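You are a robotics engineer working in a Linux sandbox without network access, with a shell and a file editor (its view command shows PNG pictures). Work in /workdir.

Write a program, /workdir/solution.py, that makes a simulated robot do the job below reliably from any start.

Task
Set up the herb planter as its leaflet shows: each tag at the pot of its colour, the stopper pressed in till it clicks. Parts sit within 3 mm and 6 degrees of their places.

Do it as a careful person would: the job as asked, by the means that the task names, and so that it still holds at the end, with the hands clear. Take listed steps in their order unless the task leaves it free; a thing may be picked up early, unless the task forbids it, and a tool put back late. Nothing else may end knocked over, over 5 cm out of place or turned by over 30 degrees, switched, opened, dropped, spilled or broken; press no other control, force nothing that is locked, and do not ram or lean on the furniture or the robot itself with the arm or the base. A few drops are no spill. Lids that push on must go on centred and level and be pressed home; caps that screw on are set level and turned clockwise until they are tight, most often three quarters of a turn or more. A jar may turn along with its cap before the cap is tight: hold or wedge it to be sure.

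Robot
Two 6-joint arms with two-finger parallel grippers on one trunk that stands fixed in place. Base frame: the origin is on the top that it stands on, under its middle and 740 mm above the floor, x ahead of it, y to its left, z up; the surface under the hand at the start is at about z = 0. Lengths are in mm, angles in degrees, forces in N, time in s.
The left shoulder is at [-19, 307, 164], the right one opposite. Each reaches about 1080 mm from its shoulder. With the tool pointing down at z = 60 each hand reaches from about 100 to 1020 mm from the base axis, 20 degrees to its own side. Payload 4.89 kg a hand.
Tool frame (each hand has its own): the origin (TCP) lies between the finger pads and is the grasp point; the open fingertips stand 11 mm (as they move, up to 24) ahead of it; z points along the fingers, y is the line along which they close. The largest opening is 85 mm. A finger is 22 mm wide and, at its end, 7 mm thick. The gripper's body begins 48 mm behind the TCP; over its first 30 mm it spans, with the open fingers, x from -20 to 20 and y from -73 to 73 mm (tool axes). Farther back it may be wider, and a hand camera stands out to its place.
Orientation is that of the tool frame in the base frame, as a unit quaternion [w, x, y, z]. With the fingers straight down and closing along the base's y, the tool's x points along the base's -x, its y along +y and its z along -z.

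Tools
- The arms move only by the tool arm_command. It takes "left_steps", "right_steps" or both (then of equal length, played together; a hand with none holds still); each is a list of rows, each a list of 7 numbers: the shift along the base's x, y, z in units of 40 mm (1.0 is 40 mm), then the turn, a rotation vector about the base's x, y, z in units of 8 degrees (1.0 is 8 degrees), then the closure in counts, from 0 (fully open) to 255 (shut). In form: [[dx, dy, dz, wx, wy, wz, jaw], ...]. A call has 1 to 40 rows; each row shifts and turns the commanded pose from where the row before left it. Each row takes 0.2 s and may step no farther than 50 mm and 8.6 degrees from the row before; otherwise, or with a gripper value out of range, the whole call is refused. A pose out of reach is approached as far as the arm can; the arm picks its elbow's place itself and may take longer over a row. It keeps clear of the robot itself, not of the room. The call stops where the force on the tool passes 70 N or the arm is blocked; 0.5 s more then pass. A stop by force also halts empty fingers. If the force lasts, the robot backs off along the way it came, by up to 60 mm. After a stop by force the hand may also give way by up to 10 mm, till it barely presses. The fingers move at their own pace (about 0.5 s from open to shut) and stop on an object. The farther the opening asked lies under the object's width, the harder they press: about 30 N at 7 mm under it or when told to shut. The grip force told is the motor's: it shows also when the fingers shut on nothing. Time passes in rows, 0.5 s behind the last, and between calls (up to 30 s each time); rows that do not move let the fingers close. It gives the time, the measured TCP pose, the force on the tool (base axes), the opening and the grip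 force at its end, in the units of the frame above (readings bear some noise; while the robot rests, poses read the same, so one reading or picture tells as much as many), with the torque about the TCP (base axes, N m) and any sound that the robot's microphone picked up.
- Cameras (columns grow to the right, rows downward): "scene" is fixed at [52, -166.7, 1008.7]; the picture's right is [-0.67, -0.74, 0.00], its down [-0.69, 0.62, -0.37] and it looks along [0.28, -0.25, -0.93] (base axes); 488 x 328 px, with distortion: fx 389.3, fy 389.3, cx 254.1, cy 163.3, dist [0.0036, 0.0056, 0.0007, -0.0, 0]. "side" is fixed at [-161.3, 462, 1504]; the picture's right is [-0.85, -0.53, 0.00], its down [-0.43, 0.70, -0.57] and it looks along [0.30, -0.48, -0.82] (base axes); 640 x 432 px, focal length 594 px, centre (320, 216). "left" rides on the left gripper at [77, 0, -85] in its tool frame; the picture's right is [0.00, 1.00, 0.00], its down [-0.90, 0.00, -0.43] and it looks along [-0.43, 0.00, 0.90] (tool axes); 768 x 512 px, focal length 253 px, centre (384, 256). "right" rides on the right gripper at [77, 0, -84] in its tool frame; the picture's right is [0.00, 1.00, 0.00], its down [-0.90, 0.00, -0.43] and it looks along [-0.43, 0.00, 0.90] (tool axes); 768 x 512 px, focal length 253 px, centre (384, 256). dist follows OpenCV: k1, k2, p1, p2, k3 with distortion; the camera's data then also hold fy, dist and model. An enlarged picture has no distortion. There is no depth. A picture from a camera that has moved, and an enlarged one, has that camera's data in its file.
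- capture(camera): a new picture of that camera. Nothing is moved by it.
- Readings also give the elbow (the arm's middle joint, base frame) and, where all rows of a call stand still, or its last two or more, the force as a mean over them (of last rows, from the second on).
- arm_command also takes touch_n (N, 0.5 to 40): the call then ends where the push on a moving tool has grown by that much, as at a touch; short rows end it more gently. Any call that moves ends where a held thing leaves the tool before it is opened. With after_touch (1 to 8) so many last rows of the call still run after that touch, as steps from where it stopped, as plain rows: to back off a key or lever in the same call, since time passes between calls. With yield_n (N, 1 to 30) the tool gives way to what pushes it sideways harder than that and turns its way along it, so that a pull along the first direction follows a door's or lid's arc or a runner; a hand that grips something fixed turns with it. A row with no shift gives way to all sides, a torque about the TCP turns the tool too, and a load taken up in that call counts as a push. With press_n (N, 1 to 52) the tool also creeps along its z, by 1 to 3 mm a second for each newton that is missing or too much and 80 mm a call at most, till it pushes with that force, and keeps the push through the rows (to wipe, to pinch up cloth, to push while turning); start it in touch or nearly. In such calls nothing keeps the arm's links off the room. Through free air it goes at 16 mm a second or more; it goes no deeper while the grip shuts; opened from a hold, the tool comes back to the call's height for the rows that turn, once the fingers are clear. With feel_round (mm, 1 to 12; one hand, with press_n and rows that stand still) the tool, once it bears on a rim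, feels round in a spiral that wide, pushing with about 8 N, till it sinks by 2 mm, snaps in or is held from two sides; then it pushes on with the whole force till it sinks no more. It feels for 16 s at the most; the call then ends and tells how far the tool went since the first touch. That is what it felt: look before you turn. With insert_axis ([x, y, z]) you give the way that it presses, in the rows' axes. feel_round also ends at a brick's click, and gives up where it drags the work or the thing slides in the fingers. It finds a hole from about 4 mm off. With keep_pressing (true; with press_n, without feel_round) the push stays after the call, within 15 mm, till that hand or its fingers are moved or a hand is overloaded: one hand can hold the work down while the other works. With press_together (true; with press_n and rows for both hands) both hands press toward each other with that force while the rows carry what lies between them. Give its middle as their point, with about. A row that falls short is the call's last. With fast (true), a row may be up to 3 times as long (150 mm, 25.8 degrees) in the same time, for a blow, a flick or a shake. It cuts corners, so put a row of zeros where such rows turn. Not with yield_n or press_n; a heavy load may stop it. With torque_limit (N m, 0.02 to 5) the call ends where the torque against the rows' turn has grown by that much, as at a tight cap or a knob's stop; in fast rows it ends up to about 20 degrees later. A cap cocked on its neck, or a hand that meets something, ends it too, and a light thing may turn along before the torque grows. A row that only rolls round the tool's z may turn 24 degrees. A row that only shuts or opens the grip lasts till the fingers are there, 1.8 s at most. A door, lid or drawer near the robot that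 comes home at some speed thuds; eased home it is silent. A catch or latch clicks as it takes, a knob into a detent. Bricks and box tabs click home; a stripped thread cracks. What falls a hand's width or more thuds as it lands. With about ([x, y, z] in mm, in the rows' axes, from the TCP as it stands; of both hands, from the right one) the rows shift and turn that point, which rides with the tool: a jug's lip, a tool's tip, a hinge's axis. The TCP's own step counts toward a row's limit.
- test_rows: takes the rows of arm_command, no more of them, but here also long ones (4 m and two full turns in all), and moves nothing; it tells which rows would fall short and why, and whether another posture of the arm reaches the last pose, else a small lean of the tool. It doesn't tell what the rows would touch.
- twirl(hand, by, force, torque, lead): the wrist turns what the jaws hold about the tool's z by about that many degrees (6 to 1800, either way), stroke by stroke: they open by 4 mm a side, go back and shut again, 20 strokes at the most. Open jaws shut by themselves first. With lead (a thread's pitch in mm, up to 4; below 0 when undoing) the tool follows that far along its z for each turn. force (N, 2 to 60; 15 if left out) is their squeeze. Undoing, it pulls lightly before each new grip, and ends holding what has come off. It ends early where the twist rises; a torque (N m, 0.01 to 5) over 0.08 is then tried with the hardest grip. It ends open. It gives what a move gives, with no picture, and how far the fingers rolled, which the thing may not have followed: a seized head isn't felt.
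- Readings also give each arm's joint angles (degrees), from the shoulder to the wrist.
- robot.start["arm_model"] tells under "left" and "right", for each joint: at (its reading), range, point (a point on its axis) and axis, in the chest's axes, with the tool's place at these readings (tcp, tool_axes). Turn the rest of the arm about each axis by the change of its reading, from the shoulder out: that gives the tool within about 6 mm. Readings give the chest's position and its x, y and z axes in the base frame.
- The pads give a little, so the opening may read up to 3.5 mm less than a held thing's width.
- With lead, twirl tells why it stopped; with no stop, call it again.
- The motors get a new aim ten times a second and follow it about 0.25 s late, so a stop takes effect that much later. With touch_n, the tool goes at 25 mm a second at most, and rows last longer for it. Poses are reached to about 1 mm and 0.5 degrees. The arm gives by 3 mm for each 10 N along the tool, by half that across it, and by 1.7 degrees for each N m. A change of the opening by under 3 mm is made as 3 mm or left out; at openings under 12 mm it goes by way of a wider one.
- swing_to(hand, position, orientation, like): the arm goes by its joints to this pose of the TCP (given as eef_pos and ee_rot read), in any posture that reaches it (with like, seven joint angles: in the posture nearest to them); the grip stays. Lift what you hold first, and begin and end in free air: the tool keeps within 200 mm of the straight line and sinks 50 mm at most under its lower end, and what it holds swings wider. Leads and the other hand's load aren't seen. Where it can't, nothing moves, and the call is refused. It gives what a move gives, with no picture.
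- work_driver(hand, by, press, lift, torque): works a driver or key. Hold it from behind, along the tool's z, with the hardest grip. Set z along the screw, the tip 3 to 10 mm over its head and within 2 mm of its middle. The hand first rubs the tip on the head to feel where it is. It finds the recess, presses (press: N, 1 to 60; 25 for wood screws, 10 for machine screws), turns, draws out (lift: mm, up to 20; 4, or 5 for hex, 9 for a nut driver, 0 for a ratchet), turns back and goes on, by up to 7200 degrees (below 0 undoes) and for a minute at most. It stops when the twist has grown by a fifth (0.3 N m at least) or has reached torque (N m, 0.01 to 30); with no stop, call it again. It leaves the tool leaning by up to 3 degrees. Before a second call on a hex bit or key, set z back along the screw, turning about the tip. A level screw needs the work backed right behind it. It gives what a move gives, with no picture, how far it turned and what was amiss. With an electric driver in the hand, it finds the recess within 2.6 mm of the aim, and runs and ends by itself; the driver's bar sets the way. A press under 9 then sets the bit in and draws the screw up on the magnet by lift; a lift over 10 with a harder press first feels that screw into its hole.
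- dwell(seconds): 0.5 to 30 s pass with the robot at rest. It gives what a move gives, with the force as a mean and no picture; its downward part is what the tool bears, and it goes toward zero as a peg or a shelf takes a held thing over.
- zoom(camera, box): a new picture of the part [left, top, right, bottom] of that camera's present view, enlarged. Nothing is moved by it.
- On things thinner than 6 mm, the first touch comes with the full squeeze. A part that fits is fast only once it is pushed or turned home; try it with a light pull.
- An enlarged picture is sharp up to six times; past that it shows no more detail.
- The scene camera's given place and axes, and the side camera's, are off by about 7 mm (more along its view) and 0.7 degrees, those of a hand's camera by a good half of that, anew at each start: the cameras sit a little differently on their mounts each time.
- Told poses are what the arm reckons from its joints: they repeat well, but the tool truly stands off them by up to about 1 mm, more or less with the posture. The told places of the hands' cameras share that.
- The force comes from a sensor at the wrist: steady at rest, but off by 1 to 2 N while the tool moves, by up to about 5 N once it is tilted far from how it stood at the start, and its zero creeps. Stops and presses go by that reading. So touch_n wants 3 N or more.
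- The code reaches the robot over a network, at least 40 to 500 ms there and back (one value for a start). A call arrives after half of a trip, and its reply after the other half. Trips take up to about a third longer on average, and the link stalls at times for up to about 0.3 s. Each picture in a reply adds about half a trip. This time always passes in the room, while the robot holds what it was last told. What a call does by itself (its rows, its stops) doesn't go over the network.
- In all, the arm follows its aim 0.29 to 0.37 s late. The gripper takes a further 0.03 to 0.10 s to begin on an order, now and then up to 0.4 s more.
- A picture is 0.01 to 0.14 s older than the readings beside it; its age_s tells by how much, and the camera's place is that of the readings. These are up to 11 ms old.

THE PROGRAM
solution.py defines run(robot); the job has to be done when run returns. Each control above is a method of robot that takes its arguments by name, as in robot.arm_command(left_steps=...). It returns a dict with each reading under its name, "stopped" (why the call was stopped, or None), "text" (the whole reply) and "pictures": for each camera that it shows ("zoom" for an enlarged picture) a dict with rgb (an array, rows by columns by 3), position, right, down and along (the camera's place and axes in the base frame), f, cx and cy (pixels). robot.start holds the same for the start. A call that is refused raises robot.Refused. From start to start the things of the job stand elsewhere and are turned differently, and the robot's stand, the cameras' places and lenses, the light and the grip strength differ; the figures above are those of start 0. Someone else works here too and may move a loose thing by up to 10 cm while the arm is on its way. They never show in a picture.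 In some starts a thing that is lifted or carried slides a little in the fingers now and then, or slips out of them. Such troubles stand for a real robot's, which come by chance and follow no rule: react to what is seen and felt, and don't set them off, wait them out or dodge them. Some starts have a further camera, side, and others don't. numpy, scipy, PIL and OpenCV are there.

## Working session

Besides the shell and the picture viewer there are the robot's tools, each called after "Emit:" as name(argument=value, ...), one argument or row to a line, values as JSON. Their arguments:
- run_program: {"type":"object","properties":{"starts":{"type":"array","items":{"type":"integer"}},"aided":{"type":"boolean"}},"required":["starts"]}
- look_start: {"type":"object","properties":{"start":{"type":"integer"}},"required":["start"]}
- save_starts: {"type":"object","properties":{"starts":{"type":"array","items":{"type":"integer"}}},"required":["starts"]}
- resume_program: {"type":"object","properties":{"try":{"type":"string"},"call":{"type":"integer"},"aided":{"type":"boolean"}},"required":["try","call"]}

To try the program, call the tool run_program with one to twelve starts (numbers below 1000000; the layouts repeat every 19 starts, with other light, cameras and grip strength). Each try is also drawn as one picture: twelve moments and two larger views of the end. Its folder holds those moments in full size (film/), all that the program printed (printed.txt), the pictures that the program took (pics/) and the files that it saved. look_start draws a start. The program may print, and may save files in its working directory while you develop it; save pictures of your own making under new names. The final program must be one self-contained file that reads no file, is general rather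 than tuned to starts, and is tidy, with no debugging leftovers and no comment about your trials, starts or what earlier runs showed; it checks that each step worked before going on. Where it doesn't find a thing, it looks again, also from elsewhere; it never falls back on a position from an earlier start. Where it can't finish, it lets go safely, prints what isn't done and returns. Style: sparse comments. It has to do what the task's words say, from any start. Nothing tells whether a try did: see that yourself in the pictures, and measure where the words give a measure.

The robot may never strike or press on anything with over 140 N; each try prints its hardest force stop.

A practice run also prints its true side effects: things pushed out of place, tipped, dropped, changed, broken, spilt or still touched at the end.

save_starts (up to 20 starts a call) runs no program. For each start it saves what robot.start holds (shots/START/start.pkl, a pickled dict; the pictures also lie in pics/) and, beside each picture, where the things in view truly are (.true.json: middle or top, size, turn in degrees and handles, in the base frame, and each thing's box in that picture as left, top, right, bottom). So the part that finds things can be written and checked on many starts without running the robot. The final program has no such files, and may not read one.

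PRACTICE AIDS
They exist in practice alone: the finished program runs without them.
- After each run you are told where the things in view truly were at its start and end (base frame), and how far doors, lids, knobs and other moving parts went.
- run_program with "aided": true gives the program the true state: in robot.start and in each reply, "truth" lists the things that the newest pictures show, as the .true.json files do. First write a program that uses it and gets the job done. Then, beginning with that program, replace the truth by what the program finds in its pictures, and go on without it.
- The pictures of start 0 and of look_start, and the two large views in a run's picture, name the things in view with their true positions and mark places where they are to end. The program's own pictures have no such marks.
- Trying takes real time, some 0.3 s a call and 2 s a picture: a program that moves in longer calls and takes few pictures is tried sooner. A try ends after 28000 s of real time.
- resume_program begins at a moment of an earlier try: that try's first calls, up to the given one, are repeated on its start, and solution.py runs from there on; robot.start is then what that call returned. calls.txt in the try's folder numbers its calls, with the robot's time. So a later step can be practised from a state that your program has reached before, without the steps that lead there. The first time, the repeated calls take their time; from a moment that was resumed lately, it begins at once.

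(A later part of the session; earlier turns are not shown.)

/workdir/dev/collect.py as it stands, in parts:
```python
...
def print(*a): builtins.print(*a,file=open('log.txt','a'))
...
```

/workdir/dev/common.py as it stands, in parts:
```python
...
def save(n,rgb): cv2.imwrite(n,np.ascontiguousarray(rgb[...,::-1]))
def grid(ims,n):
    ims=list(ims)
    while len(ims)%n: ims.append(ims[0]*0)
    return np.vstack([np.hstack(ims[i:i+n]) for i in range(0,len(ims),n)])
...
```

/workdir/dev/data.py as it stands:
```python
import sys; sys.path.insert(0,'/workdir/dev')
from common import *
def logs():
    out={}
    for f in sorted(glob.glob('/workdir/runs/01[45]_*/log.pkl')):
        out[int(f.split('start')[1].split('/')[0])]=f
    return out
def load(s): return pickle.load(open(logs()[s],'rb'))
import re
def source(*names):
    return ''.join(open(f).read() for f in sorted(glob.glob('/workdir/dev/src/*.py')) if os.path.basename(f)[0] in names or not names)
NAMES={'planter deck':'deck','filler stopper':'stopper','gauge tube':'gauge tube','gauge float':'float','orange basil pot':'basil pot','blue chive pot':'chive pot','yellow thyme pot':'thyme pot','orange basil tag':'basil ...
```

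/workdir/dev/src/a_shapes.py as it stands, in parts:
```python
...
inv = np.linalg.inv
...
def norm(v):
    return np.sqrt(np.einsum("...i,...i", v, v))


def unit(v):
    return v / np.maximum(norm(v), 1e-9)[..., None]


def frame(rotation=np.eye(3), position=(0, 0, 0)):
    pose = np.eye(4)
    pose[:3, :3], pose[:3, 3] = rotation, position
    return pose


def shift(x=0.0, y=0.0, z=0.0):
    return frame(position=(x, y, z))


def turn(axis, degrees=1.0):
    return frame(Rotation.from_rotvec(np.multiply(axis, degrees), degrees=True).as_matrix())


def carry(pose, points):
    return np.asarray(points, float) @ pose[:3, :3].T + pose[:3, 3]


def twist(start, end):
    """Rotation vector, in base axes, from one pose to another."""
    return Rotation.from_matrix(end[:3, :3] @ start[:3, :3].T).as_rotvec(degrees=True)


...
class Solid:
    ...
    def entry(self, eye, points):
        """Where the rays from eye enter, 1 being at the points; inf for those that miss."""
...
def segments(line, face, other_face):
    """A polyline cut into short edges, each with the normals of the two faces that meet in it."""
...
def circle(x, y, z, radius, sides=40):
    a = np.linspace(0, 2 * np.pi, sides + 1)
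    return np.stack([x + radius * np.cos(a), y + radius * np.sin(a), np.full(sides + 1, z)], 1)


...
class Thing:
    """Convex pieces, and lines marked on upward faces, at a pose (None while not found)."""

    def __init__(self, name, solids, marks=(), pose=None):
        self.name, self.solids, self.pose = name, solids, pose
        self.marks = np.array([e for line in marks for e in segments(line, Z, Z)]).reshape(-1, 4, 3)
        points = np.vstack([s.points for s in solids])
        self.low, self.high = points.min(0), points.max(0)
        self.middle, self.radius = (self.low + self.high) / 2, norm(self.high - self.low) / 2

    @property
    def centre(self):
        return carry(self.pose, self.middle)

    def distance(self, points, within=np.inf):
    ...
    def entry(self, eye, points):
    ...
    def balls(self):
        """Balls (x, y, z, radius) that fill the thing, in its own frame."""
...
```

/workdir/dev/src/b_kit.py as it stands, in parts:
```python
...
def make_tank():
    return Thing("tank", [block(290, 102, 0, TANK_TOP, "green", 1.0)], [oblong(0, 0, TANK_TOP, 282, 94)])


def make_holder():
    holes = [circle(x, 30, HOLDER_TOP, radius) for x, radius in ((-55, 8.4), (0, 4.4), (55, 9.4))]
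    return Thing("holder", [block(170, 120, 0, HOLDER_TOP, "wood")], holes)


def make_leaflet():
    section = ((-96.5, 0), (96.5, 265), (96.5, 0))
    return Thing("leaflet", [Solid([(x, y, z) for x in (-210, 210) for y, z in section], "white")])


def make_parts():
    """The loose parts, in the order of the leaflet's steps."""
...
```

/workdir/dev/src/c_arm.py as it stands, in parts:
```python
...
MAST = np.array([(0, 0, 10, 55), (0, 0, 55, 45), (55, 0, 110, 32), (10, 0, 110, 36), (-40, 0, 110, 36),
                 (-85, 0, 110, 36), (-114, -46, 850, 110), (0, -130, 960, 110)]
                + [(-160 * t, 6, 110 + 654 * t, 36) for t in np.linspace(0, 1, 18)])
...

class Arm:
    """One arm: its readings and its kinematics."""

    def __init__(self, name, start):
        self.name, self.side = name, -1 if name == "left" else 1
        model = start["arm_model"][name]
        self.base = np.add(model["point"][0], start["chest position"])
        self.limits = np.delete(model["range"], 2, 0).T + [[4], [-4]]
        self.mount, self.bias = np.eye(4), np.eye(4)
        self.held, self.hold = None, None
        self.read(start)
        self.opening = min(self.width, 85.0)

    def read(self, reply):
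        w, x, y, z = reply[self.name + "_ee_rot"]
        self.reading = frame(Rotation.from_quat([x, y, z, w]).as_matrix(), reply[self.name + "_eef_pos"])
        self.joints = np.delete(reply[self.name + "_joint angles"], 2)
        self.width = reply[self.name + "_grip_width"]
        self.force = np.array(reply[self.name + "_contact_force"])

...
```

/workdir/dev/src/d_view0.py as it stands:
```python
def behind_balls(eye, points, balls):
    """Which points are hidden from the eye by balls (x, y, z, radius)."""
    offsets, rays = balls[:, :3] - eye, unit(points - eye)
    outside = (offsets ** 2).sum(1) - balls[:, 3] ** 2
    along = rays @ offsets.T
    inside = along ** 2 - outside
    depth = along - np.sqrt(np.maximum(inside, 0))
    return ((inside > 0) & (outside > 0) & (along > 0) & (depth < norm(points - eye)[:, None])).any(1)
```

View /tmp/a.png

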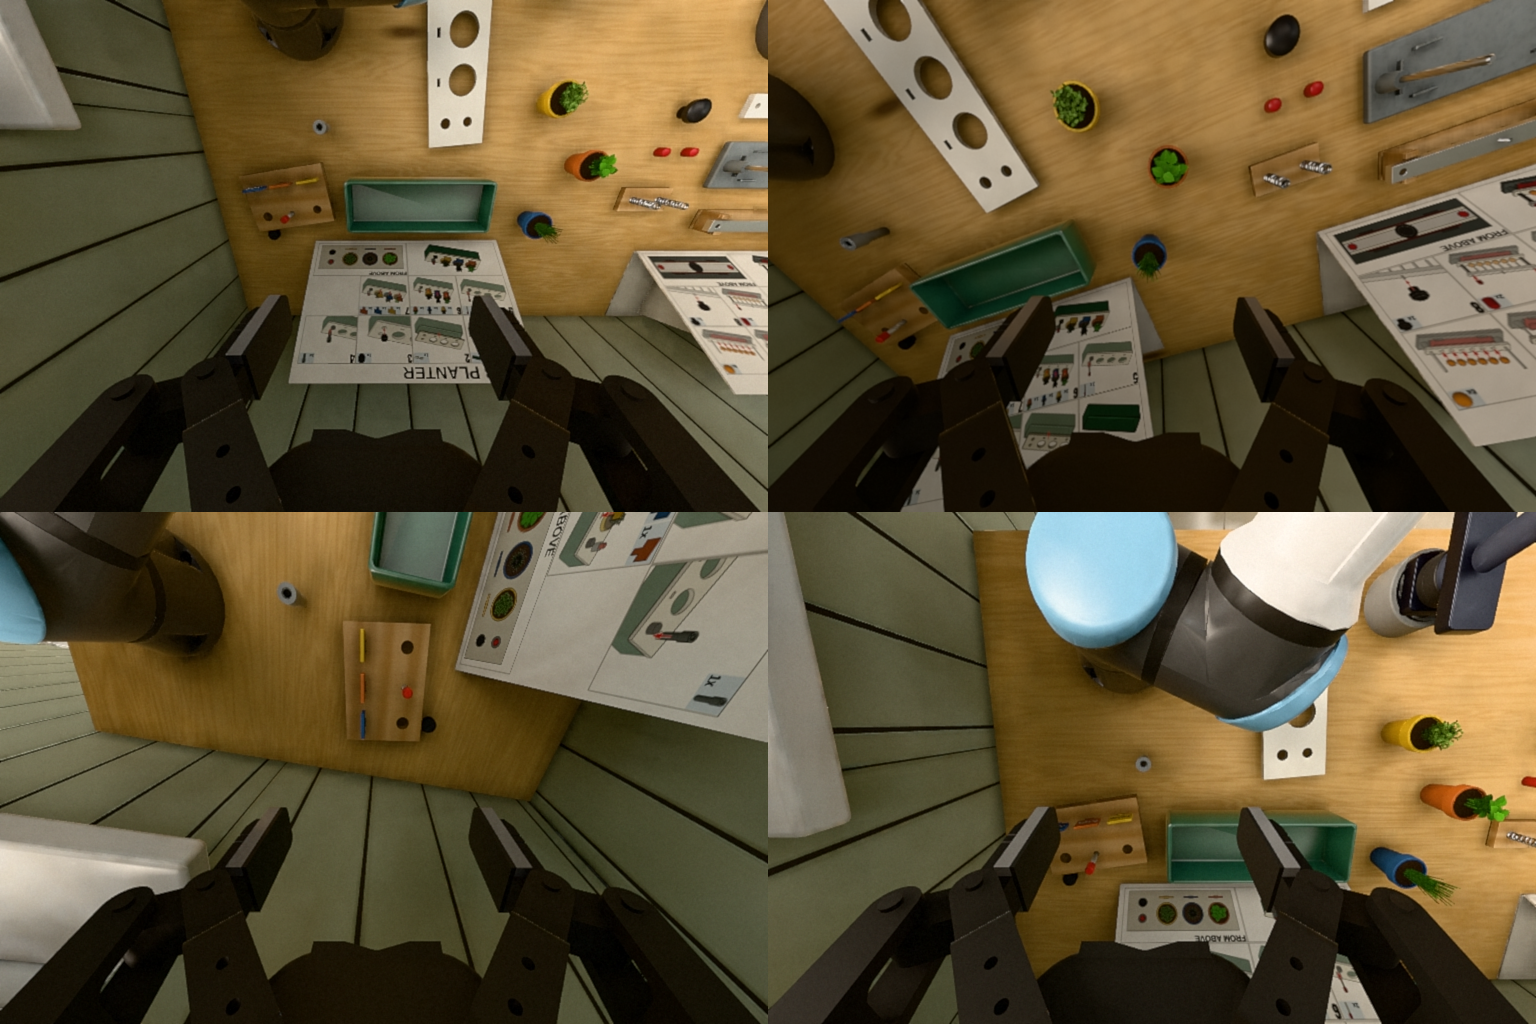

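View /tmp/b.png

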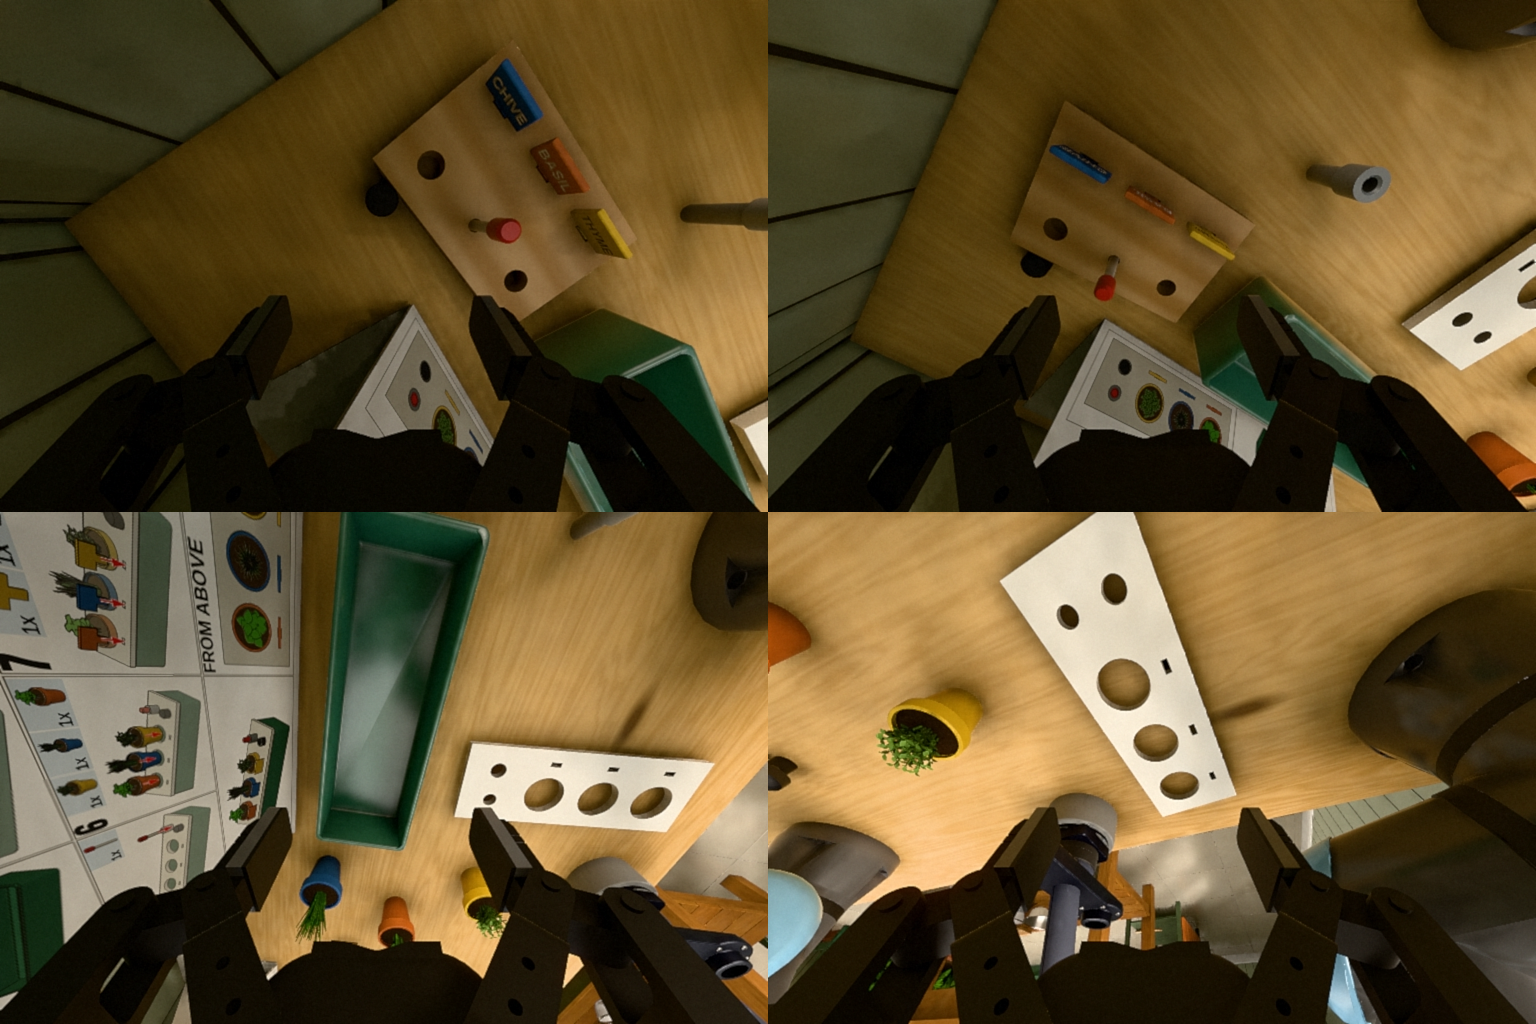

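```bash
cd /workdir; cat > /tmp/c.py <<'E'
import pickle,numpy as np,cv2
S=pickle.load(open('/tmp/S.pkl','rb'))
print(len(S),type(S[0]),[getattr(x,'shape',x) for x in S[0]])
import collections
print(collections.Counter(s[2] for s in S))
W=[s for s in S if s[2]=='wood']
for st in (20,21,22,23,25,30):
  P=np.vstack([s[4] for s in W if s[0]==st and s[1]!=1 and s[1]!=2]).astype(float)
  print(st,' '.join('%d,%d,%d'%tuple(np.median(P[abs(P[:,1]-g)<4],0)) for g in (30,45,60,80,100,130,160,190) if (abs(P[:,1]-g)<4).sum()>20))
E
python /tmp/c.py; ls /tmp/*.py
```

```text
2282 <class 'tuple'> [20, 0, 'wood', (3,), (60, 3)]
Counter({'wood': 247, 'deck:white': 209, 'tank:green': 209, 'holder:wood': 192, 'gauge tube:grey': 176, 'leaflet:white': 166, 'wall': 139, 'thyme pot:None': 126, 'basil pot:None': 113, 'chive pot:None': 110, 'thyme pot:yellow': 101, 'chive pot:blue': 98, 'stopper:black': 88, 'chive tag:blue': 63, 'basil tag:orange': 60, 'float:red': 56, 'thyme tag:yellow': 54, 'basil pot:orange': 53, 'float:pale': 22})
20 84,60,12 110,80,26 133,99,44 169,129,68 206,160,94
21 113,81,23 136,98,39 173,130,66 209,159,89 246,189,113
22 89,61,10 113,79,22 138,100,38 175,130,61 210,160,86 249,191,111
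23 108,79,29 131,100,50 163,129,77 199,160,100
25 83,79,29 103,99,49 132,129,80 159,158,107
30 86,61,11 110,79,25 134,99,41 173,129,64
/tmp/c.py
/tmp/l.py
/tmp/m.py
/tmp/v.py
```

```bash
cd /workdir; cat > /tmp/c.py <<'E'
import sys; sys.path.insert(0,'/workdir/dev')
from data import *
S=pickle.load(open('/tmp/S.pkl','rb'))
gain={};armof={}
def balance(rgb):
    p=rgb[:280:3,::3].reshape(-1,3).astype(float)
    p=p[(p[:,1]>50)&(p.max(1)<250)&(p[:,2]<0.8*p[:,:2].mean(1))]
    p=p[p[:,1]>np.median(p[:,1])]
    w=np.median(p/p[:,1:2],0)
    return np.array([1.24,1,0.6])/w,np.median(p[:,1])
for s in range(20,39):
    L=load(s)['log']
    for i,e in enumerate(L):
        armof[s,i]=e['arm']
        if (s,e['arm']) not in gain: gain[s,e['arm']]=balance(e['pic']['rgb'])
    print(s,[np.round(gain[s,a][0],2).tolist()+[gain[s,a][1]] for a in('right','left')], np.round([balance(e['pic']['rgb'])[0][0] for e in L if e['arm']=='right'],2))
C={}
for s,i,c,w,p in S:
    g=gain[s,armof[s,i]]
    C.setdefault(c,[]).append(p*g[0]*140/g[1])
col={'wood':(200,160,100),'deck:white':(255,255,255),'tank:green':(0,160,80),'holder:wood':(150,100,60),'gauge tube:grey':(160,160,255),'wall':(90,110,90),'thyme pot:yellow':(255,255,0),'chive pot:blue':(0,80,255),'stopper:black':(255,0,255),'chive tag:blue':(0,200,255),'basil tag:orange':(255,120,0),'float:red':(255,0,0),'thyme tag:yellow':(160,255,0),'basil pot:orange':(255,90,90)}
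im=np.zeros((700,1500,3),np.uint8)
for c in col:
    P=np.vstack(C[c]);P=P[np.random.permutation(len(P))[:2500]]
    l=np.log(P+80);a=l[:,0]-l[:,1];b=l[:,2]-l[:,1];m=P[:,1]
    print('%-18s'%c,'a',np.percentile(a,[5,25,50,75,95]).round(2),'b',np.percentile(b,[5,25,50,75,95]).round(2),'G',np.percentile(m,[5,25,50,75,95]).round())
    for x,y,z in zip(a,b,m):
        cv2.circle(im,(int(300+x*500),int(250-y*450)),0,col[c],-1)
        cv2.circle(im,(int(800+z*2.7),int(250-y*450)),0,col[c],-1)
save('/tmp/a.png',im);pickle.dump(C,open('/tmp/C.pkl','wb'))
E
python /tmp/c.py
```

```text
20 [[0.95, 1.0, 1.07, np.float64(138.0)], [0.95, 1.0, 1.05, np.float64(140.0)]] [0.95 0.95 0.96 0.91 0.94 0.93 0.95 0.96 0.96 0.96 0.96]
21 [[0.93, 1.0, 1.1, np.float64(145.0)], [0.95, 1.0, 1.05, np.float64(151.0)]] [0.93 0.94 1.07 0.91 0.9  0.91 0.94 0.93 0.94 0.94 0.95]
22 [[0.94, 1.0, 1.12, np.float64(152.0)], [0.92, 1.0, 1.13, np.float64(148.0)]] [0.94 1.15 0.96 0.94 0.94 0.95 0.95 0.95]
23 [[0.99, 1.0, 0.99, np.float64(138.0)], [0.98, 1.0, 1.0, np.float64(144.0)]] [0.99 0.96 1.   1.21 0.98 0.96 0.99 1.   1.   0.98 0.99]
24 [[0.97, 1.0, 1.14, np.float64(145.0)], [0.96, 1.0, 1.14, np.float64(130.0)]] [0.97 1.22 0.98 0.99 0.98 0.99 0.99 0.99]
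25 [[1.22, 1.0, 0.93, np.float64(146.0)], [0.97, 1.0, 1.05, np.float64(140.0)]] [1.22 1.22 1.21 1.19 1.2  1.21 1.22 1.23 1.24 1.23 1.23]
26 [[0.96, 1.0, 1.1, np.float64(130.0)], [0.95, 1.0, 1.04, np.float64(171.0)]] [0.96 0.97 0.99 0.9  0.92 0.94 0.96 0.96 0.97 0.96 0.97]
27 [[1.07, 1.0, 0.97, np.float64(146.0)], [0.96, 1.0, 1.02, np.float64(154.0)]] [1.07 1.07 1.05 1.07 1.04 1.05 1.07 1.06 1.08 1.07 1.08]
28 [[0.92, 1.0, 1.15, np.float64(125.0)], [0.93, 1.0, 1.14, np.float64(145.0)]] [0.92 1.11 1.11]
29 [[0.94, 1.0, 1.21, np.float64(132.0)], [0.96, 1.0, 1.15, np.float64(144.0)]] [0.94 0.95 1.09 0.93 0.93 0.93 0.95 0.94 0.95 0.95 0.96]
30 [[0.93, 1.0, 1.14, np.float64(140.0)], [0.89, 1.0, 1.21, np.float64(120.0)]] [0.93 1.16 1.08 0.91 0.93 0.91 0.93 0.94 0.94 0.94 0.94]
31 [[1.05, 1.0, 0.97, np.float64(149.0)], [1.02, 1.0, 0.99, np.float64(152.0)]] [1.05 1.05 1.04 1.06 1.05 1.06 1.06 1.06]
32 [[0.97, 1.0, 1.04, np.float64(111.0)], [0.99, 1.0, 1.04, np.float64(136.0)]] [0.97 1.18 1.12 0.98 0.98 0.99 0.98 0.98]
33 [[0.99, 1.0, 1.01, np.float64(133.0)], [1.01, 1.0, 1.0, np.float64(139.0)]] [0.99 0.96 1.   1.22 0.97 0.96 0.99 0.99 1.   0.99 1.  ]
34 [[0.98, 1.0, 1.1, np.float64(127.0)], [0.98, 1.0, 1.09, np.float64(126.0)]] [0.98 1.22 1.14]
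35 [[0.97, 1.0, 1.07, np.float64(130.0)], [1.0, 1.0, 1.04, np.float64(159.0)]] [0.97 1.17 1.12 0.93 0.94 0.94 0.98 0.98 0.99 0.98 0.97]
36 [[1.01, 1.0, 1.05, np.float64(132.0)], [0.97, 1.0, 1.02, np.float64(126.0)]] [1.01 1.23 1.17 0.96 1.   0.98 1.   1.01 1.02 1.01 1.01]
37 [[0.95, 1.0, 1.15, np.float64(123.0)], [0.93, 1.0, 1.13, np.float64(146.0)]] [0.95 0.94 0.96 1.14 0.94 0.93 0.96 0.95 0.96 0.96 0.95]
38 [[0.95, 1.0, 1.09, np.float64(128.0)], [0.94, 1.0, 1.05, np.float64(147.0)]] [0.95 0.93 0.96 0.92 0.9  0.92 0.94 0.95 0.96 0.95 0.96]
wood               a [0.12 0.13 0.14 0.15 0.16] b [-0.43 -0.38 -0.33 -0.3  -0.27] G [ 52.  80. 112. 141. 174.]
deck:white         a [-0.02 -0.    0.    0.03  0.14] b [-0.36 -0.07 -0.03 -0.01  0.02] G [ 50. 126. 197. 222. 245.]
tank:green         a [-0.38 -0.25 -0.17 -0.09  0.04] b [-0.35 -0.24 -0.16 -0.12 -0.06] G [ 29.  49.  66.  84. 119.]
holder:wood        a [0.13 0.14 0.15 0.17 0.18] b [-0.42 -0.37 -0.33 -0.28 -0.22] G [ 39.  60.  76.  95. 123.]
gauge tube:grey    a [-0.03 -0.01  0.02  0.07  0.11] b [-0.33 -0.19 -0.09 -0.03  0.02] G [  5.  32.  52.  79. 133.]
wall               a [-0.02 -0.01 -0.    0.01  0.03] b [-0.25 -0.21 -0.19 -0.16 -0.13] G [ 29.  59.  72.  85. 105.]
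thyme pot:yellow   a [0.12 0.16 0.18 0.19 0.21] b [-0.93 -0.83 -0.75 -0.65 -0.45] G [ 65.  90. 111. 138. 183.]
chive pot:blue     a [-0.36 -0.3  -0.24 -0.12  0.1 ] b [-0.12  0.11  0.17  0.22  0.26] G [14. 34. 49. 67. 94.]
stopper:black      a [-0.02 -0.01  0.    0.02  0.07] b [-0.12 -0.06 -0.04 -0.02 -0.  ] G [ 1.  3.  6.  9. 15.]
chive tag:blue     a [-0.37 -0.29 -0.17 -0.02  0.11] b [-0.23  0.01  0.12  0.2   0.24] G [12. 27. 42. 56. 75.]
basil tag:orange   a [0.14 0.22 0.31 0.34 0.37] b [-0.46 -0.4  -0.35 -0.27 -0.14] G [24. 38. 52. 67. 85.]
float:red          a [0.15 0.45 0.58 0.67 0.73] b [-0.37 -0.26 -0.2  -0.14 -0.06] G [ 9. 18. 23. 34. 86.]
thyme tag:yellow   a [0.12 0.13 0.14 0.15 0.17] b [-0.77 -0.7  -0.62 -0.48 -0.29] G [ 36.  62.  85. 116. 151.]
basil pot:orange   a [0.3  0.35 0.38 0.4  0.42] b [-0.57 -0.51 -0.48 -0.44 -0.37] G [39. 50. 57. 68. 85.]
```

View /tmp/a.png

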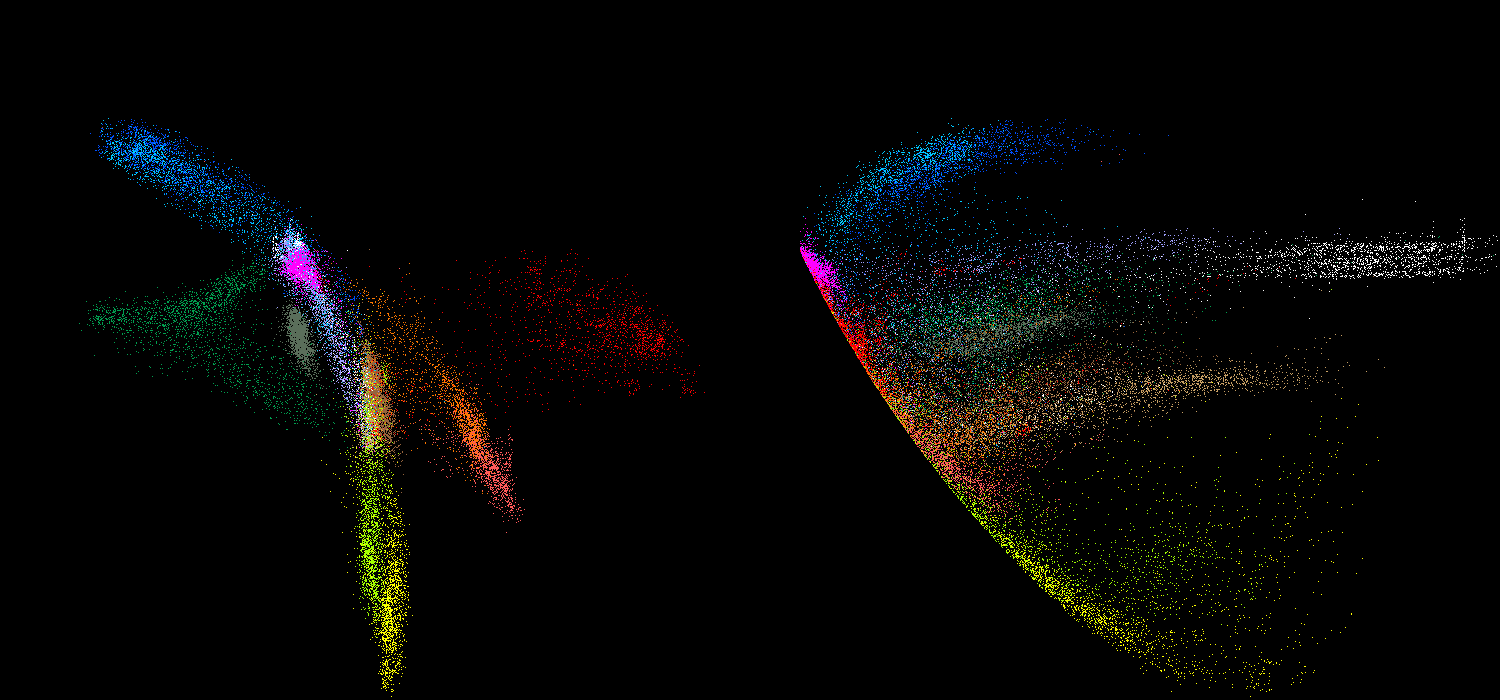

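```bash
cd /workdir; git init -q . 2>/dev/null; printf 'runs\nshots\npics\nstart0\n' > .gitignore; git add -A >/dev/null 2>&1; git -c user.name=a -c user.email=a@b commit -qm base 2>&1 | tail -1
rm dev/src/d_view0.py; cat > dev/src/d_view.py <<'E'


# ---------------------------------------------------------------- seeing

# ranges of red over green, blue over green (both as logarithms) and brightness, once the table has its usual tint
COLOURS = {
    "wood": ((0.09, 0.21), (-0.5, -0.17), (20, 999)),
    "white": ((-0.06, 0.07), (-0.15, 0.1), (85, 999)),
    "grey": ((-0.06, 0.09), (-0.23, 0.1), (18, 175)),
    "black": ((-0.08, 0.11), (-0.2, 0.1), (-99, 24)),
    "green": ((-9, -0.035), (-0.42, -0.02), (10, 999)),
    "blue": ((-9, -0.04), (0.0, 9), (0, 999)),
    "yellow": ((0.07, 0.25), (-9, -0.5), (0, 999)),
    "orange": ((0.23, 0.48), (-0.7, -0.22), (0, 999)),
    "red": ((0.38, 9), (-0.4, 0.1), (-99, 999)),
}


def likeness(pixels, colour):
    """How well pixels fit a named colour, from 0 to 1."""
    logs = np.log(np.maximum(pixels, 0) + 80)
    measures = logs[..., 0] - logs[..., 1], logs[..., 2] - logs[..., 1], pixels[..., 1]
    result = 1
    for value, (low, high), blur in zip(measures, COLOURS[colour], (0.04, 0.07, 12)):
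        result = result * np.clip(np.minimum(value - low, high - value) / blur + 0.5, 0, 1)
    return result


def behind_balls(eye, points, balls):
    """Which points are hidden from the eye by balls (x, y, z, radius)."""
    offsets, rays = balls[:, :3] - eye, unit(points - eye)
    outside = (offsets ** 2).sum(1) - balls[:, 3] ** 2
    along = rays @ offsets.T
    inside = along ** 2 - outside
    depth = along - np.sqrt(np.maximum(inside, 0))
    return ((inside > 0) & (outside > 0) & (along > 0) & (depth < norm(points - eye)[:, None])).any(1)


def told_pose(picture):
    axes = np.array([picture[key] for key in ("right", "down", "along")]).T
    return frame(Rotation.from_matrix(axes).as_matrix(), picture["position"])


class View:
    """A picture from a hand's camera, with the robot's own bulk (balls) as it stood."""

    def __init__(self, picture, arm, balls):
        self.arm, self.balls, self.told = arm, balls, told_pose(picture)
        self.focal, self.centre = picture["f"], np.array([picture["cx"], picture["cy"]]) - 0.5
        self.image = np.asarray(picture["rgb"], np.float32)
        self.size = np.array(self.image.shape[1::-1])
        if arm.gain is None:
            arm.gain = self.balance()
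        self.image = self.image * arm.gain
        self.masks = {}
        self.grid = np.stack(np.meshgrid(*(np.arange(1.5, n, 4) for n in self.size)), -1)
        self.table = self.on_level(self.grid.reshape(-1, 2), 0)
        self.robot = np.concatenate([behind_balls(self.eye, p, balls) for p in np.array_split(self.table, 12)])

    @property
    def camera(self):
        return self.told @ self.arm.mount.pose

    @property
    def eye(self):
        return self.camera[:3, 3]

    def balance(self):
        """Gains that give the table its usual tint and brightness."""
        pixels = self.project(np.array(list(product(range(100, 500, 8), range(-500, 400, 8), [0]))))
        seen = self.sample(self.image, pixels[self.within(pixels)][None])[0]
        seen = seen[(seen[:, 1] > 50) & (seen.max(1) < 250) & (seen[:, 2] < 0.8 * seen[:, :2].mean(1))]
        seen = seen[seen[:, 1] >= np.median(seen[:, 1])]
        return np.float32([1.24, 1, 0.6] / np.median(seen / seen[:, 1:2], 0) * 145 / np.median(seen[:, 1]))

    def mask(self, colour):
        if colour not in self.masks:
            self.masks[colour] = likeness(cv2.GaussianBlur(self.image, (0, 0), 0.6), colour)
        return self.masks[colour]

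    def project(self, points):
        local = carry(inv(self.camera), points)
        return self.centre + self.focal * local[..., :2] / np.maximum(local[..., 2:], 1)

    def within(self, pixels, margin=2):
        return ((pixels > margin) & (pixels < self.size - 1 - margin)).all(-1)

    def on_level(self, pixels, height):
        """Where the rays through pixels come down to a height."""
        rays = np.c_[(pixels - self.centre) / self.focal, np.ones(len(pixels))] @ self.camera[:3, :3].T
        return self.eye + unit(rays) * ((self.eye[2] - height) / np.maximum(-unit(rays)[:, 2:], 0.05))

    @staticmethod
    def sample(image, pixels):
        return cv2.remap(image, np.float32(pixels), None, cv2.INTER_CUBIC, borderMode=cv2.BORDER_REPLICATE)

    def hidden(self, points, things):
        hidden = ~self.within(self.project(points)) | behind_balls(self.eye, points, self.balls)
        for thing in things:
            hidden |= thing.entry(self.eye, points) < 1 - 1.0 / norm(points - self.eye)
        return hidden

    def depths(self, things):
        """For each pixel the distance to the table or the nearest of things; 0 where the robot is in the way."""
        share = np.min([np.where(self.robot, 0, 1)] + [t.entry(self.eye, self.table) for t in things], 0)
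        depths = np.float32(np.where(share < 1, share, 9) * norm(self.table - self.eye)).reshape(self.grid.shape[:2])
        return cv2.resize(depths, tuple(self.size.tolist()), interpolation=cv2.INTER_NEAREST)

    def overlap(self, thing, pose, depths):
        """How well a thing at a pose covers the patch of its colour, and the share of it that is in sight."""
        camera = inv(self.camera) @ pose
        if min(carry(camera, s.points)[:, 2].min() for s in thing.solids) < 10:
            return 0.0, 0.0
        shapes = [(norm(carry(camera, (s.low + s.high) / 2)), cv2.convexHull(np.float32(self.project(carry(pose, s.points))))[:, 0], s.colour)
                  for s in thing.solids]
        shapes.sort(key=lambda shape: -shape[0])
        area = max(cv2.contourArea(cv2.convexHull(np.vstack([s[1] for s in shapes]))), 1)
        rim = int(3 + 0.12 * area ** 0.5)
        corners = np.vstack([s[1] for s in shapes])
        low = np.maximum(corners.min(0) - rim, 0).astype(int)
        high = np.minimum(corners.max(0) + rim + 1, self.size).astype(int)
        if (high - low).min() < 2:
            return 0.0, 0.0
        step = 1 + int(area ** 0.5 / 60)
        box = np.s_[low[1]:high[1]:step, low[0]:high[0]:step]
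        labels = np.zeros(depths[box].shape, np.uint8)
        for i, (_, outline, _) in enumerate(shapes):
            cv2.fillConvexPoly(labels, np.int32((outline - low) * 16 / step), i + 1, shift=4)
        around = cv2.dilate(labels, np.ones((2 * rim // step + 1,) * 2, np.uint8)) > 0
        for hole in thing.holes:
            cv2.fillConvexPoly(labels, np.int32((self.project(carry(pose, hole)) - low) * 16 / step), 0, shift=4)
        nearest = shapes[-1][0] - min(thing.high - thing.low) / 2
        stray = self.mask(thing.colour)[box][around & (labels == 0) & (depths[box] > nearest + thing.radius + 60)].sum()
        shared = seen = 0
        for i, (distance, _, colour) in enumerate(shapes):
            if colour:
                shown = (labels == i + 1) & (depths[box] > distance)
                shared, seen = shared + self.mask(colour)[box][shown].sum(), seen + shown.sum()
        return shared / (seen + stray + 1), min(1.5 * seen * step ** 2 / area, 1)

    def edges(self, thing, others, reach):
        """The thing's edges that are in sight: points, normals in the picture, and offsets and weights as found."""
        eye = carry(inv(thing.pose), self.eye)
        p, q, one, two = np.moveaxis(thing.edges, 1, 0)
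        front, back = ((eye - p) * one).sum(1) > 0, ((eye - p) * two).sum(1) > 0
        outline = front != back
        keep = outline | (front & back & thing.sharp)
        outward = unit(np.cross(q - p, p - eye))
        outward *= np.where((outward * (one + two)).sum(1, keepdims=True) < 0, -1, 1)
        points, outward, outline, colours = carry(thing.pose, (p + q)[keep] / 2), outward[keep] @ thing.pose[:3, :3].T, outline[keep], thing.edge_colours[keep]
        lengths = norm(self.project(carry(thing.pose, q[keep])) - self.project(carry(thing.pose, p[keep])))
        if not len(points):
            return np.zeros((0, 3)), np.zeros((0, 2)), np.zeros(0), np.zeros(0)
        spread = outward * norm(points - self.eye)[:, None] / self.focal
        keep = ~self.hidden(points + 2.5 * spread, others) & ~self.hidden(points - 2.5 * spread, others)
        keep &= thing.entry(self.eye, points + 1.5 * spread * outline[:, None]) > np.where(outline, 9, 0.995)
        points, outward, outline, colours, lengths = (a[keep] for a in (points, outward, outline, colours, lengths))
        if not len(points):
            return np.zeros((0, 3)), np.zeros((0, 2)), np.zeros(0), np.zeros(0)
        normals = unit((outward @ self.camera[:3, :3])[:, :2])
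        steps = np.arange(-reach - 2.5, reach + 2.6, 0.5)
        pixels = self.project(points)[:, None] + steps[:, None] * normals[:, None]
        sideways = (normals[:, ::-1] * (1, -1) * np.clip(lengths / 3, 0.5, 2)[:, None])[:, None]
        profile = np.mean([self.sample(self.image, pixels + k * sideways) for k in (-1, 0, 1)], 0)
        change = norm(profile[:, 6:-4] - profile[:, 4:-6])
        strength = change / (change + 6 + 0.05 * profile[:, 5:-5].mean(2))
        for colour in set(colours[outline]):
            rows = outline & (colours == colour)
            fit = likeness(profile[rows], colour)
            strength[rows] *= np.clip(0.45 + 0.55 * (fit[:, 1:-9] - fit[:, 9:-1]), 0.1, 1)
        peaks = (change[:, 1:-1] >= change[:, :-2]) & (change[:, 1:-1] > change[:, 2:])
        merit = peaks * strength[:, 1:-1] * np.exp(-0.7 * (steps[6:-6] / reach) ** 2)
        rows, best = np.arange(len(points)), merit.argmax(1) + 1
        a, b, c = (change[rows, best + k] for k in (-1, 0, 1))
        offsets = steps[best + 5] + 0.25 * np.clip((c - a) / np.maximum(2 * b - a - c, 1e-3), -1, 1)
        weights = strength[rows, best] * (merit.max(1) > 0) * np.clip(lengths / 4, 0.1, 1)
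        return points, normals, offsets, np.stack([weights, np.clip(lengths / 4, 0.1, 1)], 1)


def fit(views, free, things, reaches=(8, 5, 3, 2, 2)):
    """Shifts and turns things and camera mounts till edges meet the pictures'; gives each thing's share that does.

    free holds, for each of them, how far it may be off along and about three axes, and those axes.
    """
    bodies = list(free)
    moved = np.zeros(6 * len(bodies))
    stiffness = np.concatenate([1 / np.square(free[body][0]) for body in bodies])
    for reach in reaches:
        slopes, misses, weights, owners = [np.zeros((0, len(moved)))], [[]], [np.zeros((0, 2))], [[]]
        for view, thing in product(views, [body for body in bodies if isinstance(body, Thing)]):
            points, normals, offsets, weight = view.edges(thing, [t for t in things if t is not thing], reach)
            if not len(points):
                continue
            local = carry(inv(view.camera), points)
            pull = np.c_[normals, -(normals * local[:, :2]).sum(1) / local[:, 2]] * view.focal / local[:, 2:]
            slope = np.zeros((len(points), len(bodies), 6))
            axes, world = free[thing][1], pull @ view.camera[:3, :3].T
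            slope[:, bodies.index(thing)] = np.c_[world @ axes, np.radians(np.cross(points - thing.centre, world)) @ axes]
            if view.arm.mount in free:
                slope[:, bodies.index(view.arm.mount)] = -np.c_[pull, np.radians(np.cross(local, pull))]
            slopes.append(slope.reshape(len(points), -1))
            misses.append(offsets)
            weights.append(weight)
            owners.append([bodies.index(thing)] * len(points))
        slopes, misses, weights, owners = (np.concatenate(a) for a in (slopes, misses, weights, owners))
        step = np.zeros(len(moved))
        for scale in np.geomspace(reach / 2, reach / 6, 5):
            trust = weights[:, 0] / (1 + ((misses - slopes @ step) / scale) ** 2) / (0.3 + reach / 5) ** 2
            step = np.linalg.solve(slopes.T * trust @ slopes + np.diag(stiffness),
                                   slopes.T @ (trust * misses) - stiffness * moved)
        moved += step
        for body, (move, spin) in zip(bodies, step.reshape(-1, 2, 3)):
            if isinstance(body, Thing):
                axes, centre = free[body][1], body.centre
                body.pose = shift(*centre + axes @ move) @ turn(axes @ spin) @ shift(*-centre) @ body.pose
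            else:
                body.pose = body.pose @ shift(*move) @ turn(spin)
    met = (np.abs(misses - slopes @ step) < 0.8) * np.minimum(weights[:, 0] / 0.3, weights[:, 1])
    return {body: met[owners == i].sum() / (weights[owners == i, 1].sum() + 3) for i, body in enumerate(bodies)}
E
python - <<'E'
import re
p='/workdir/dev/src/a_shapes.py';s=open(p).read()
s=s.replace('''    """Convex pieces, and lines marked on upward faces, at a pose (None while not found)."""

    def __init__(self, name, solids, marks=(), pose=None):
        self.name, self.solids, self.pose = name, solids, pose
        self.marks = np.array([e for line in marks for e in segments(line, Z, Z)]).reshape(-1, 4, 3)
''','''    """Convex pieces, with the outlines of holes in their top, at a pose (None while not found)."""

    def __init__(self, name, solids, holes=(), pose=None):
        self.name, self.solids, self.holes, self.pose = name, solids, holes, pose
        self.colour = solids[0].colour
        edges = [(edge, s.colour, edge[2] @ edge[3] < 0.3) for s in solids if s.colour for edge in s.edges]
        edges += [(edge, self.colour, True) for hole in holes for edge in segments(hole, Z, Z)]
        if edges:
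            self.edges, self.edge_colours, self.sharp = map(np.array, zip(*edges))
''')
open(p,'w').write(s)
p='/workdir/dev/src/b_kit.py';s=open(p).read()
s=s.replace('marks','holes').replace('"pale"','"grey"')
open(p,'w').write(s)
p='/workdir/dev/src/c_arm.py';s=open(p).read()
s=s.replace('self.mount, self.bias = np.eye(4), np.eye(4)','self.mount, self.bias, self.gain = Mount(), np.eye(4), None')
s=s.replace('''class Arm:''','''class Mount:
    """How a hand's camera truly sits, relative to its told place."""

    def __init__(self):
        self.pose = np.eye(4)


class Arm:''')
open(p,'w').write(s)
E
cat > dev/plib.py <<'E'
import sys,time; sys.path.insert(0,'/workdir/dev')
import common
from common import save,grid,pk,pickle,glob,os
from data import logs,load,source,NAMES
exec(compile(source(),'src','exec'))
def tpose(t,th): return shift(*t['centre'])@turn(Z,t['yaw'])@turn(X,t['tilt'])@shift(*-th.middle)
def mkviews(L,idx=None):
    arms={n:Arm(n,L['start']) for n in('right','left')};V=[]
    for i,e in enumerate(L['log']):
        if idx is not None and i not in idx: continue
        for n,a in arms.items(): a.joints,a.width,a.reading=e['state'][n]
        V.append(View(e['pic'],arms[e['arm']],np.vstack([MAST]+[a.balls() for a in arms.values()])))
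    return arms,V
def kit(): return {t.name:t for t in make_parts()+[make_tank(),make_holder(),make_leaflet()]}
def overlay(v,things,show=None,k=2,box=None,reach=3):
    im=np.clip(v.image,0,255).astype(np.uint8)
    if box is None: box=(0,0,*v.size)
    x0,y0,x1,y1=[int(b) for b in box]
    im=cv2.warpAffine(im,np.array([[k,0,-x0*k+(k-1)/2],[0,k,-y0*k+(k-1)/2]],float),((x1-x0)*k,(y1-y0)*k),flags=cv2.INTER_CUBIC)
    for t in show or things:
        if t.colour is None or t.pose is None: continue
        P,N,o,w=v.edges(t,[u for u in things if u is not t and u.pose is not None],reach)
        if not len(P): continue
        for p,n,oo,ww in zip(v.project(P),N,o,w):
            q=(p-(x0,y0))*k+(k-1)/2
            cv2.circle(im,tuple(np.int32(q*16).tolist()),12,(0,255,255) if abs(oo)<.8 and ww[0]>.15*ww[1] else (255,0,255),-1,cv2.LINE_AA,4)
    return im
def around(v,t,h): c=v.project(t.centre); return (c[0]-h,c[1]-h,int(c[0]-h)+2*h,int(c[1]-h)+2*h)
E
cat > /tmp/t.py <<'E'
exec(open('/workdir/dev/plib.py').read())
np.set_printoptions(suppress=True,precision=2,linewidth=150)
L=load(20);t0=time.time();arms,V=mkviews(L);print(time.time()-t0)
K=kit();T=L['log'][-1]['truth']
for n,t in K.items(): t.pose=tpose(T[n],t)
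REST=((20,20,.2,.1,.1,20),np.eye(3))
free={t:REST for t in K.values() if t.name!='leaflet'}
free.update({a.mount:((4,4,4,.5,.5,.5),None) for a in arms.values()})
t0=time.time();r=fit(V,free,list(K.values()),(10,8,5,3,2,2));print(time.time()-t0)
for n,t in K.items(): print(n,t.centre-T[n]['centre'],twist(tpose(T[n],t),t.pose),round(r.get(t,0),2))
for a in arms.values(): print(a.mount.pose[:3,3],twist(np.eye(4),a.mount.pose))
save('/tmp/a.png',np.vstack([overlay(V[i],list(K.values()),box=(0,0,768,340)) for i in (0,7)]))
E
python /tmp/t.py
```

```text
bash: line 65: git: command not found
1.853654384613037
5.92807149887085
deck [-1.37 -0.63 -0.42] [-0.08  0.02  0.19] 0.97
stopper [-1.26  0.32 -0.07] [0.   0.   0.08] 0.77
gauge tube [-1.33  0.37  0.39] [-0.01 -0.    9.03] 0.75
float [-1.05 -0.16 -0.11] [0.   0.   2.82] 0.73
basil pot [-0.85 -0.35  0.35] [ 0.05 -0.03 -1.89] 0.84
chive pot [-0.81 -0.41  0.07] [ 0.01 -0.    1.28] 0.79
thyme pot [-1.21 -0.31  0.28] [ 0.03 -0.   -1.97] 0.81
thyme tag [-0.77 -0.23 -0.05] [-0.    0.   -0.44] 0.83
basil tag [-1.31  0.5  -0.05] [ 0.  0. -0.] 0.83
chive tag [-1.13  0.3  -0.08] [0.  0.  0.6] 0.91
tank [-0.89  0.13 -0.58] [ 0.34 -0.07  0.05] 0.61
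holder [-0.73  0.38 -0.25] [ 0.02 -0.05 -0.22] 0.85
leaflet [0. 0. 0.] [0. 0. 0.] 0
[ 1.65  3.51 -1.35] [ 0.23  0.   -0.1 ]
[ 3.28  1.85 -2.38] [ 0.08 -0.12 -0.05]
```

View /tmp/a.png

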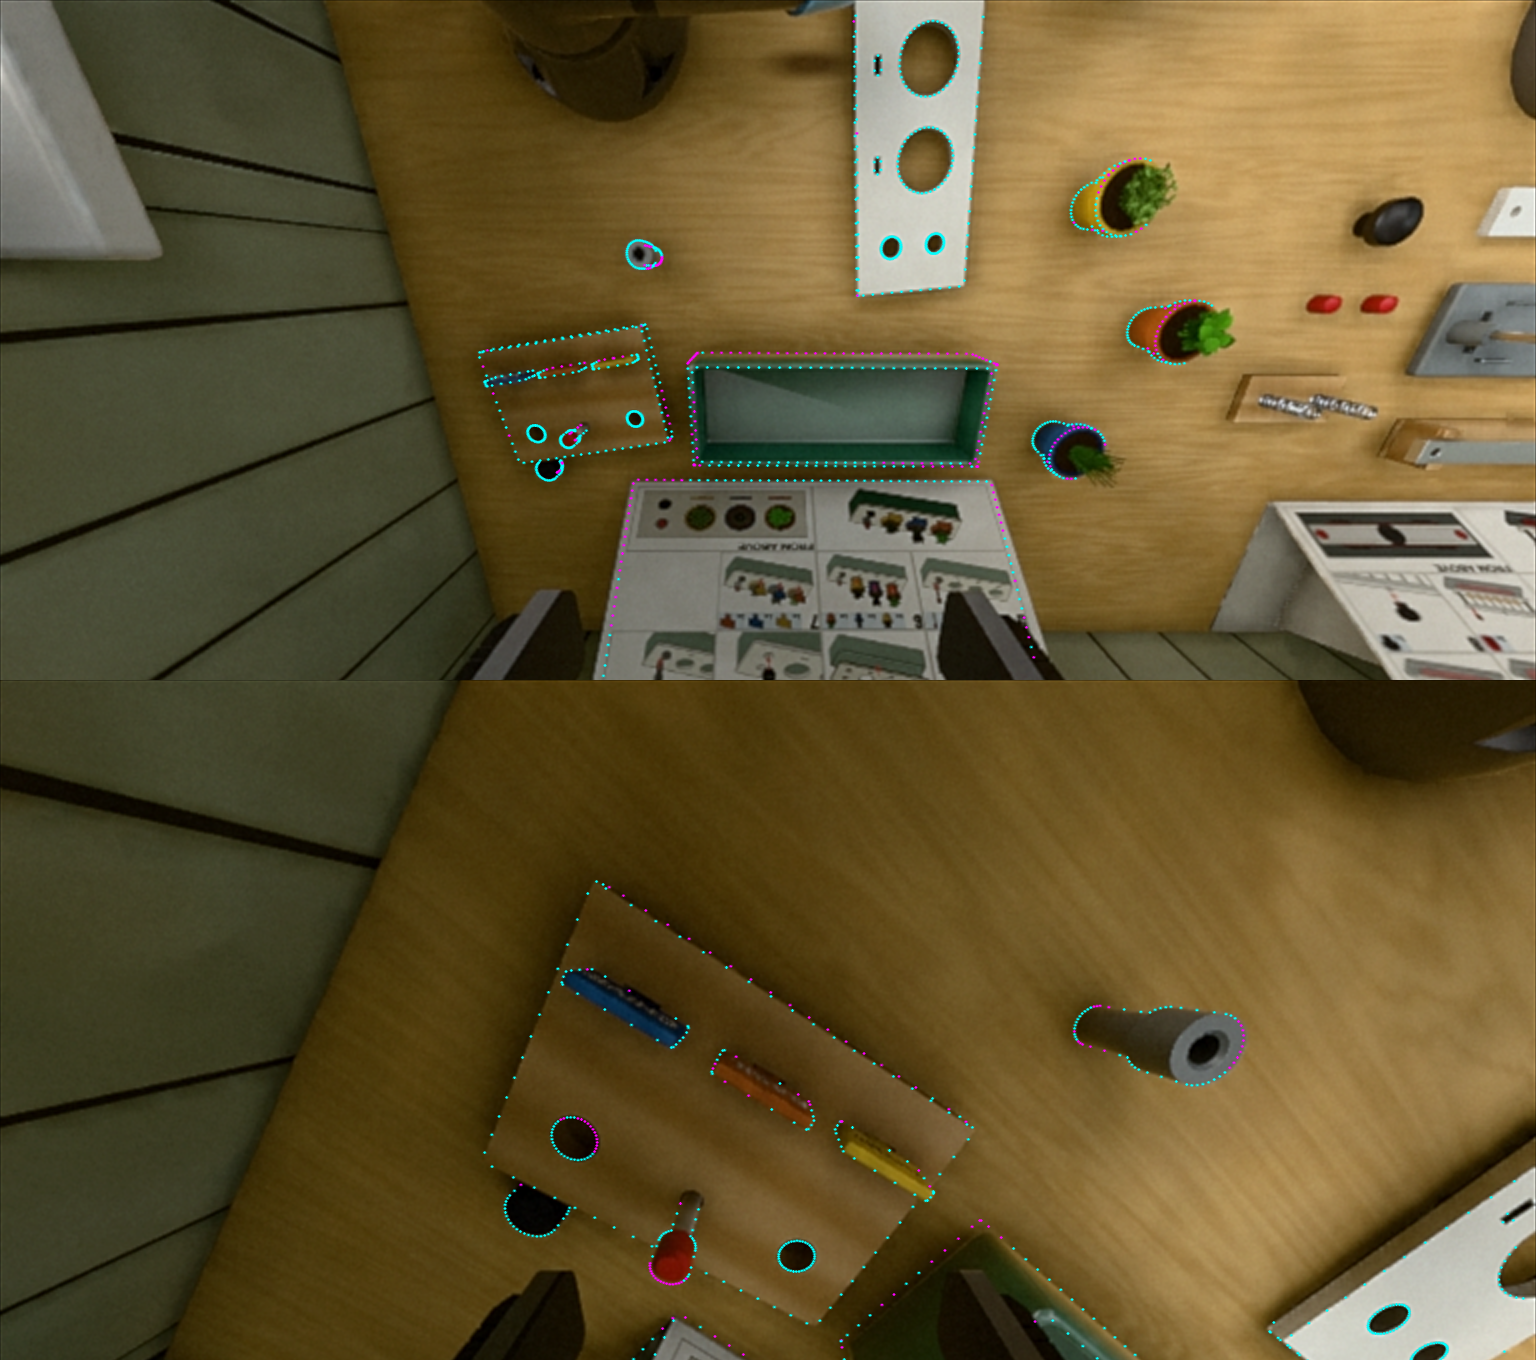

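```bash
cd /workdir; cat > /tmp/t.py <<'E'
exec(open('/workdir/dev/plib.py').read())
np.set_printoptions(suppress=True,precision=2,linewidth=150)
REST=((20,20,.2,.1,.1,20),np.eye(3))
ims=[]
for s in (23,26):
    L=load(s);arms,V=mkviews(L)
    K=kit();T=L['log'][-1]['truth']
    for n,t in K.items(): t.pose=tpose(T[n],t)
    free={t:REST for t in K.values() if t.name not in('leaflet','tank')}
    free.update({a.mount:((4,4,4,.5,.5,.5),None) for a in arms.values()})
    r=fit(V,free,list(K.values()),(10,8,5,3,2,2))
    th=list(K.values())
    def best(n,p=None):
        t=K[n];p=t.centre if p is None else p
        c=[(norm(v.eye-p)/(0.2+norm((v.eye-p)[:2])/norm(v.eye-p)),i) for i,v in enumerate(V) if not v.hidden(p[None],[u for u in th if u is not t])[0] and v.within(v.project(p),45)]
        v=V[min(c)[1]];c=v.project(p).astype(int)
        return overlay(v,th,[t],k=4,box=(c[0]-48,c[1]-48,c[0]+48,c[1]+48))
    ims+=[best('tank',carry(K['tank'].pose,(140,-48,40))),best('tank',carry(K['tank'].pose,(-140,-48,40))),best('basil pot'),best('gauge tube'),best('float'),best('stopper'),best('chive tag'),best('thyme pot')]
save('/tmp/a.png',(255*(grid(ims,4)/255)**.7).astype(np.uint8))
E
python /tmp/t.py
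```

```text
(no output)
```

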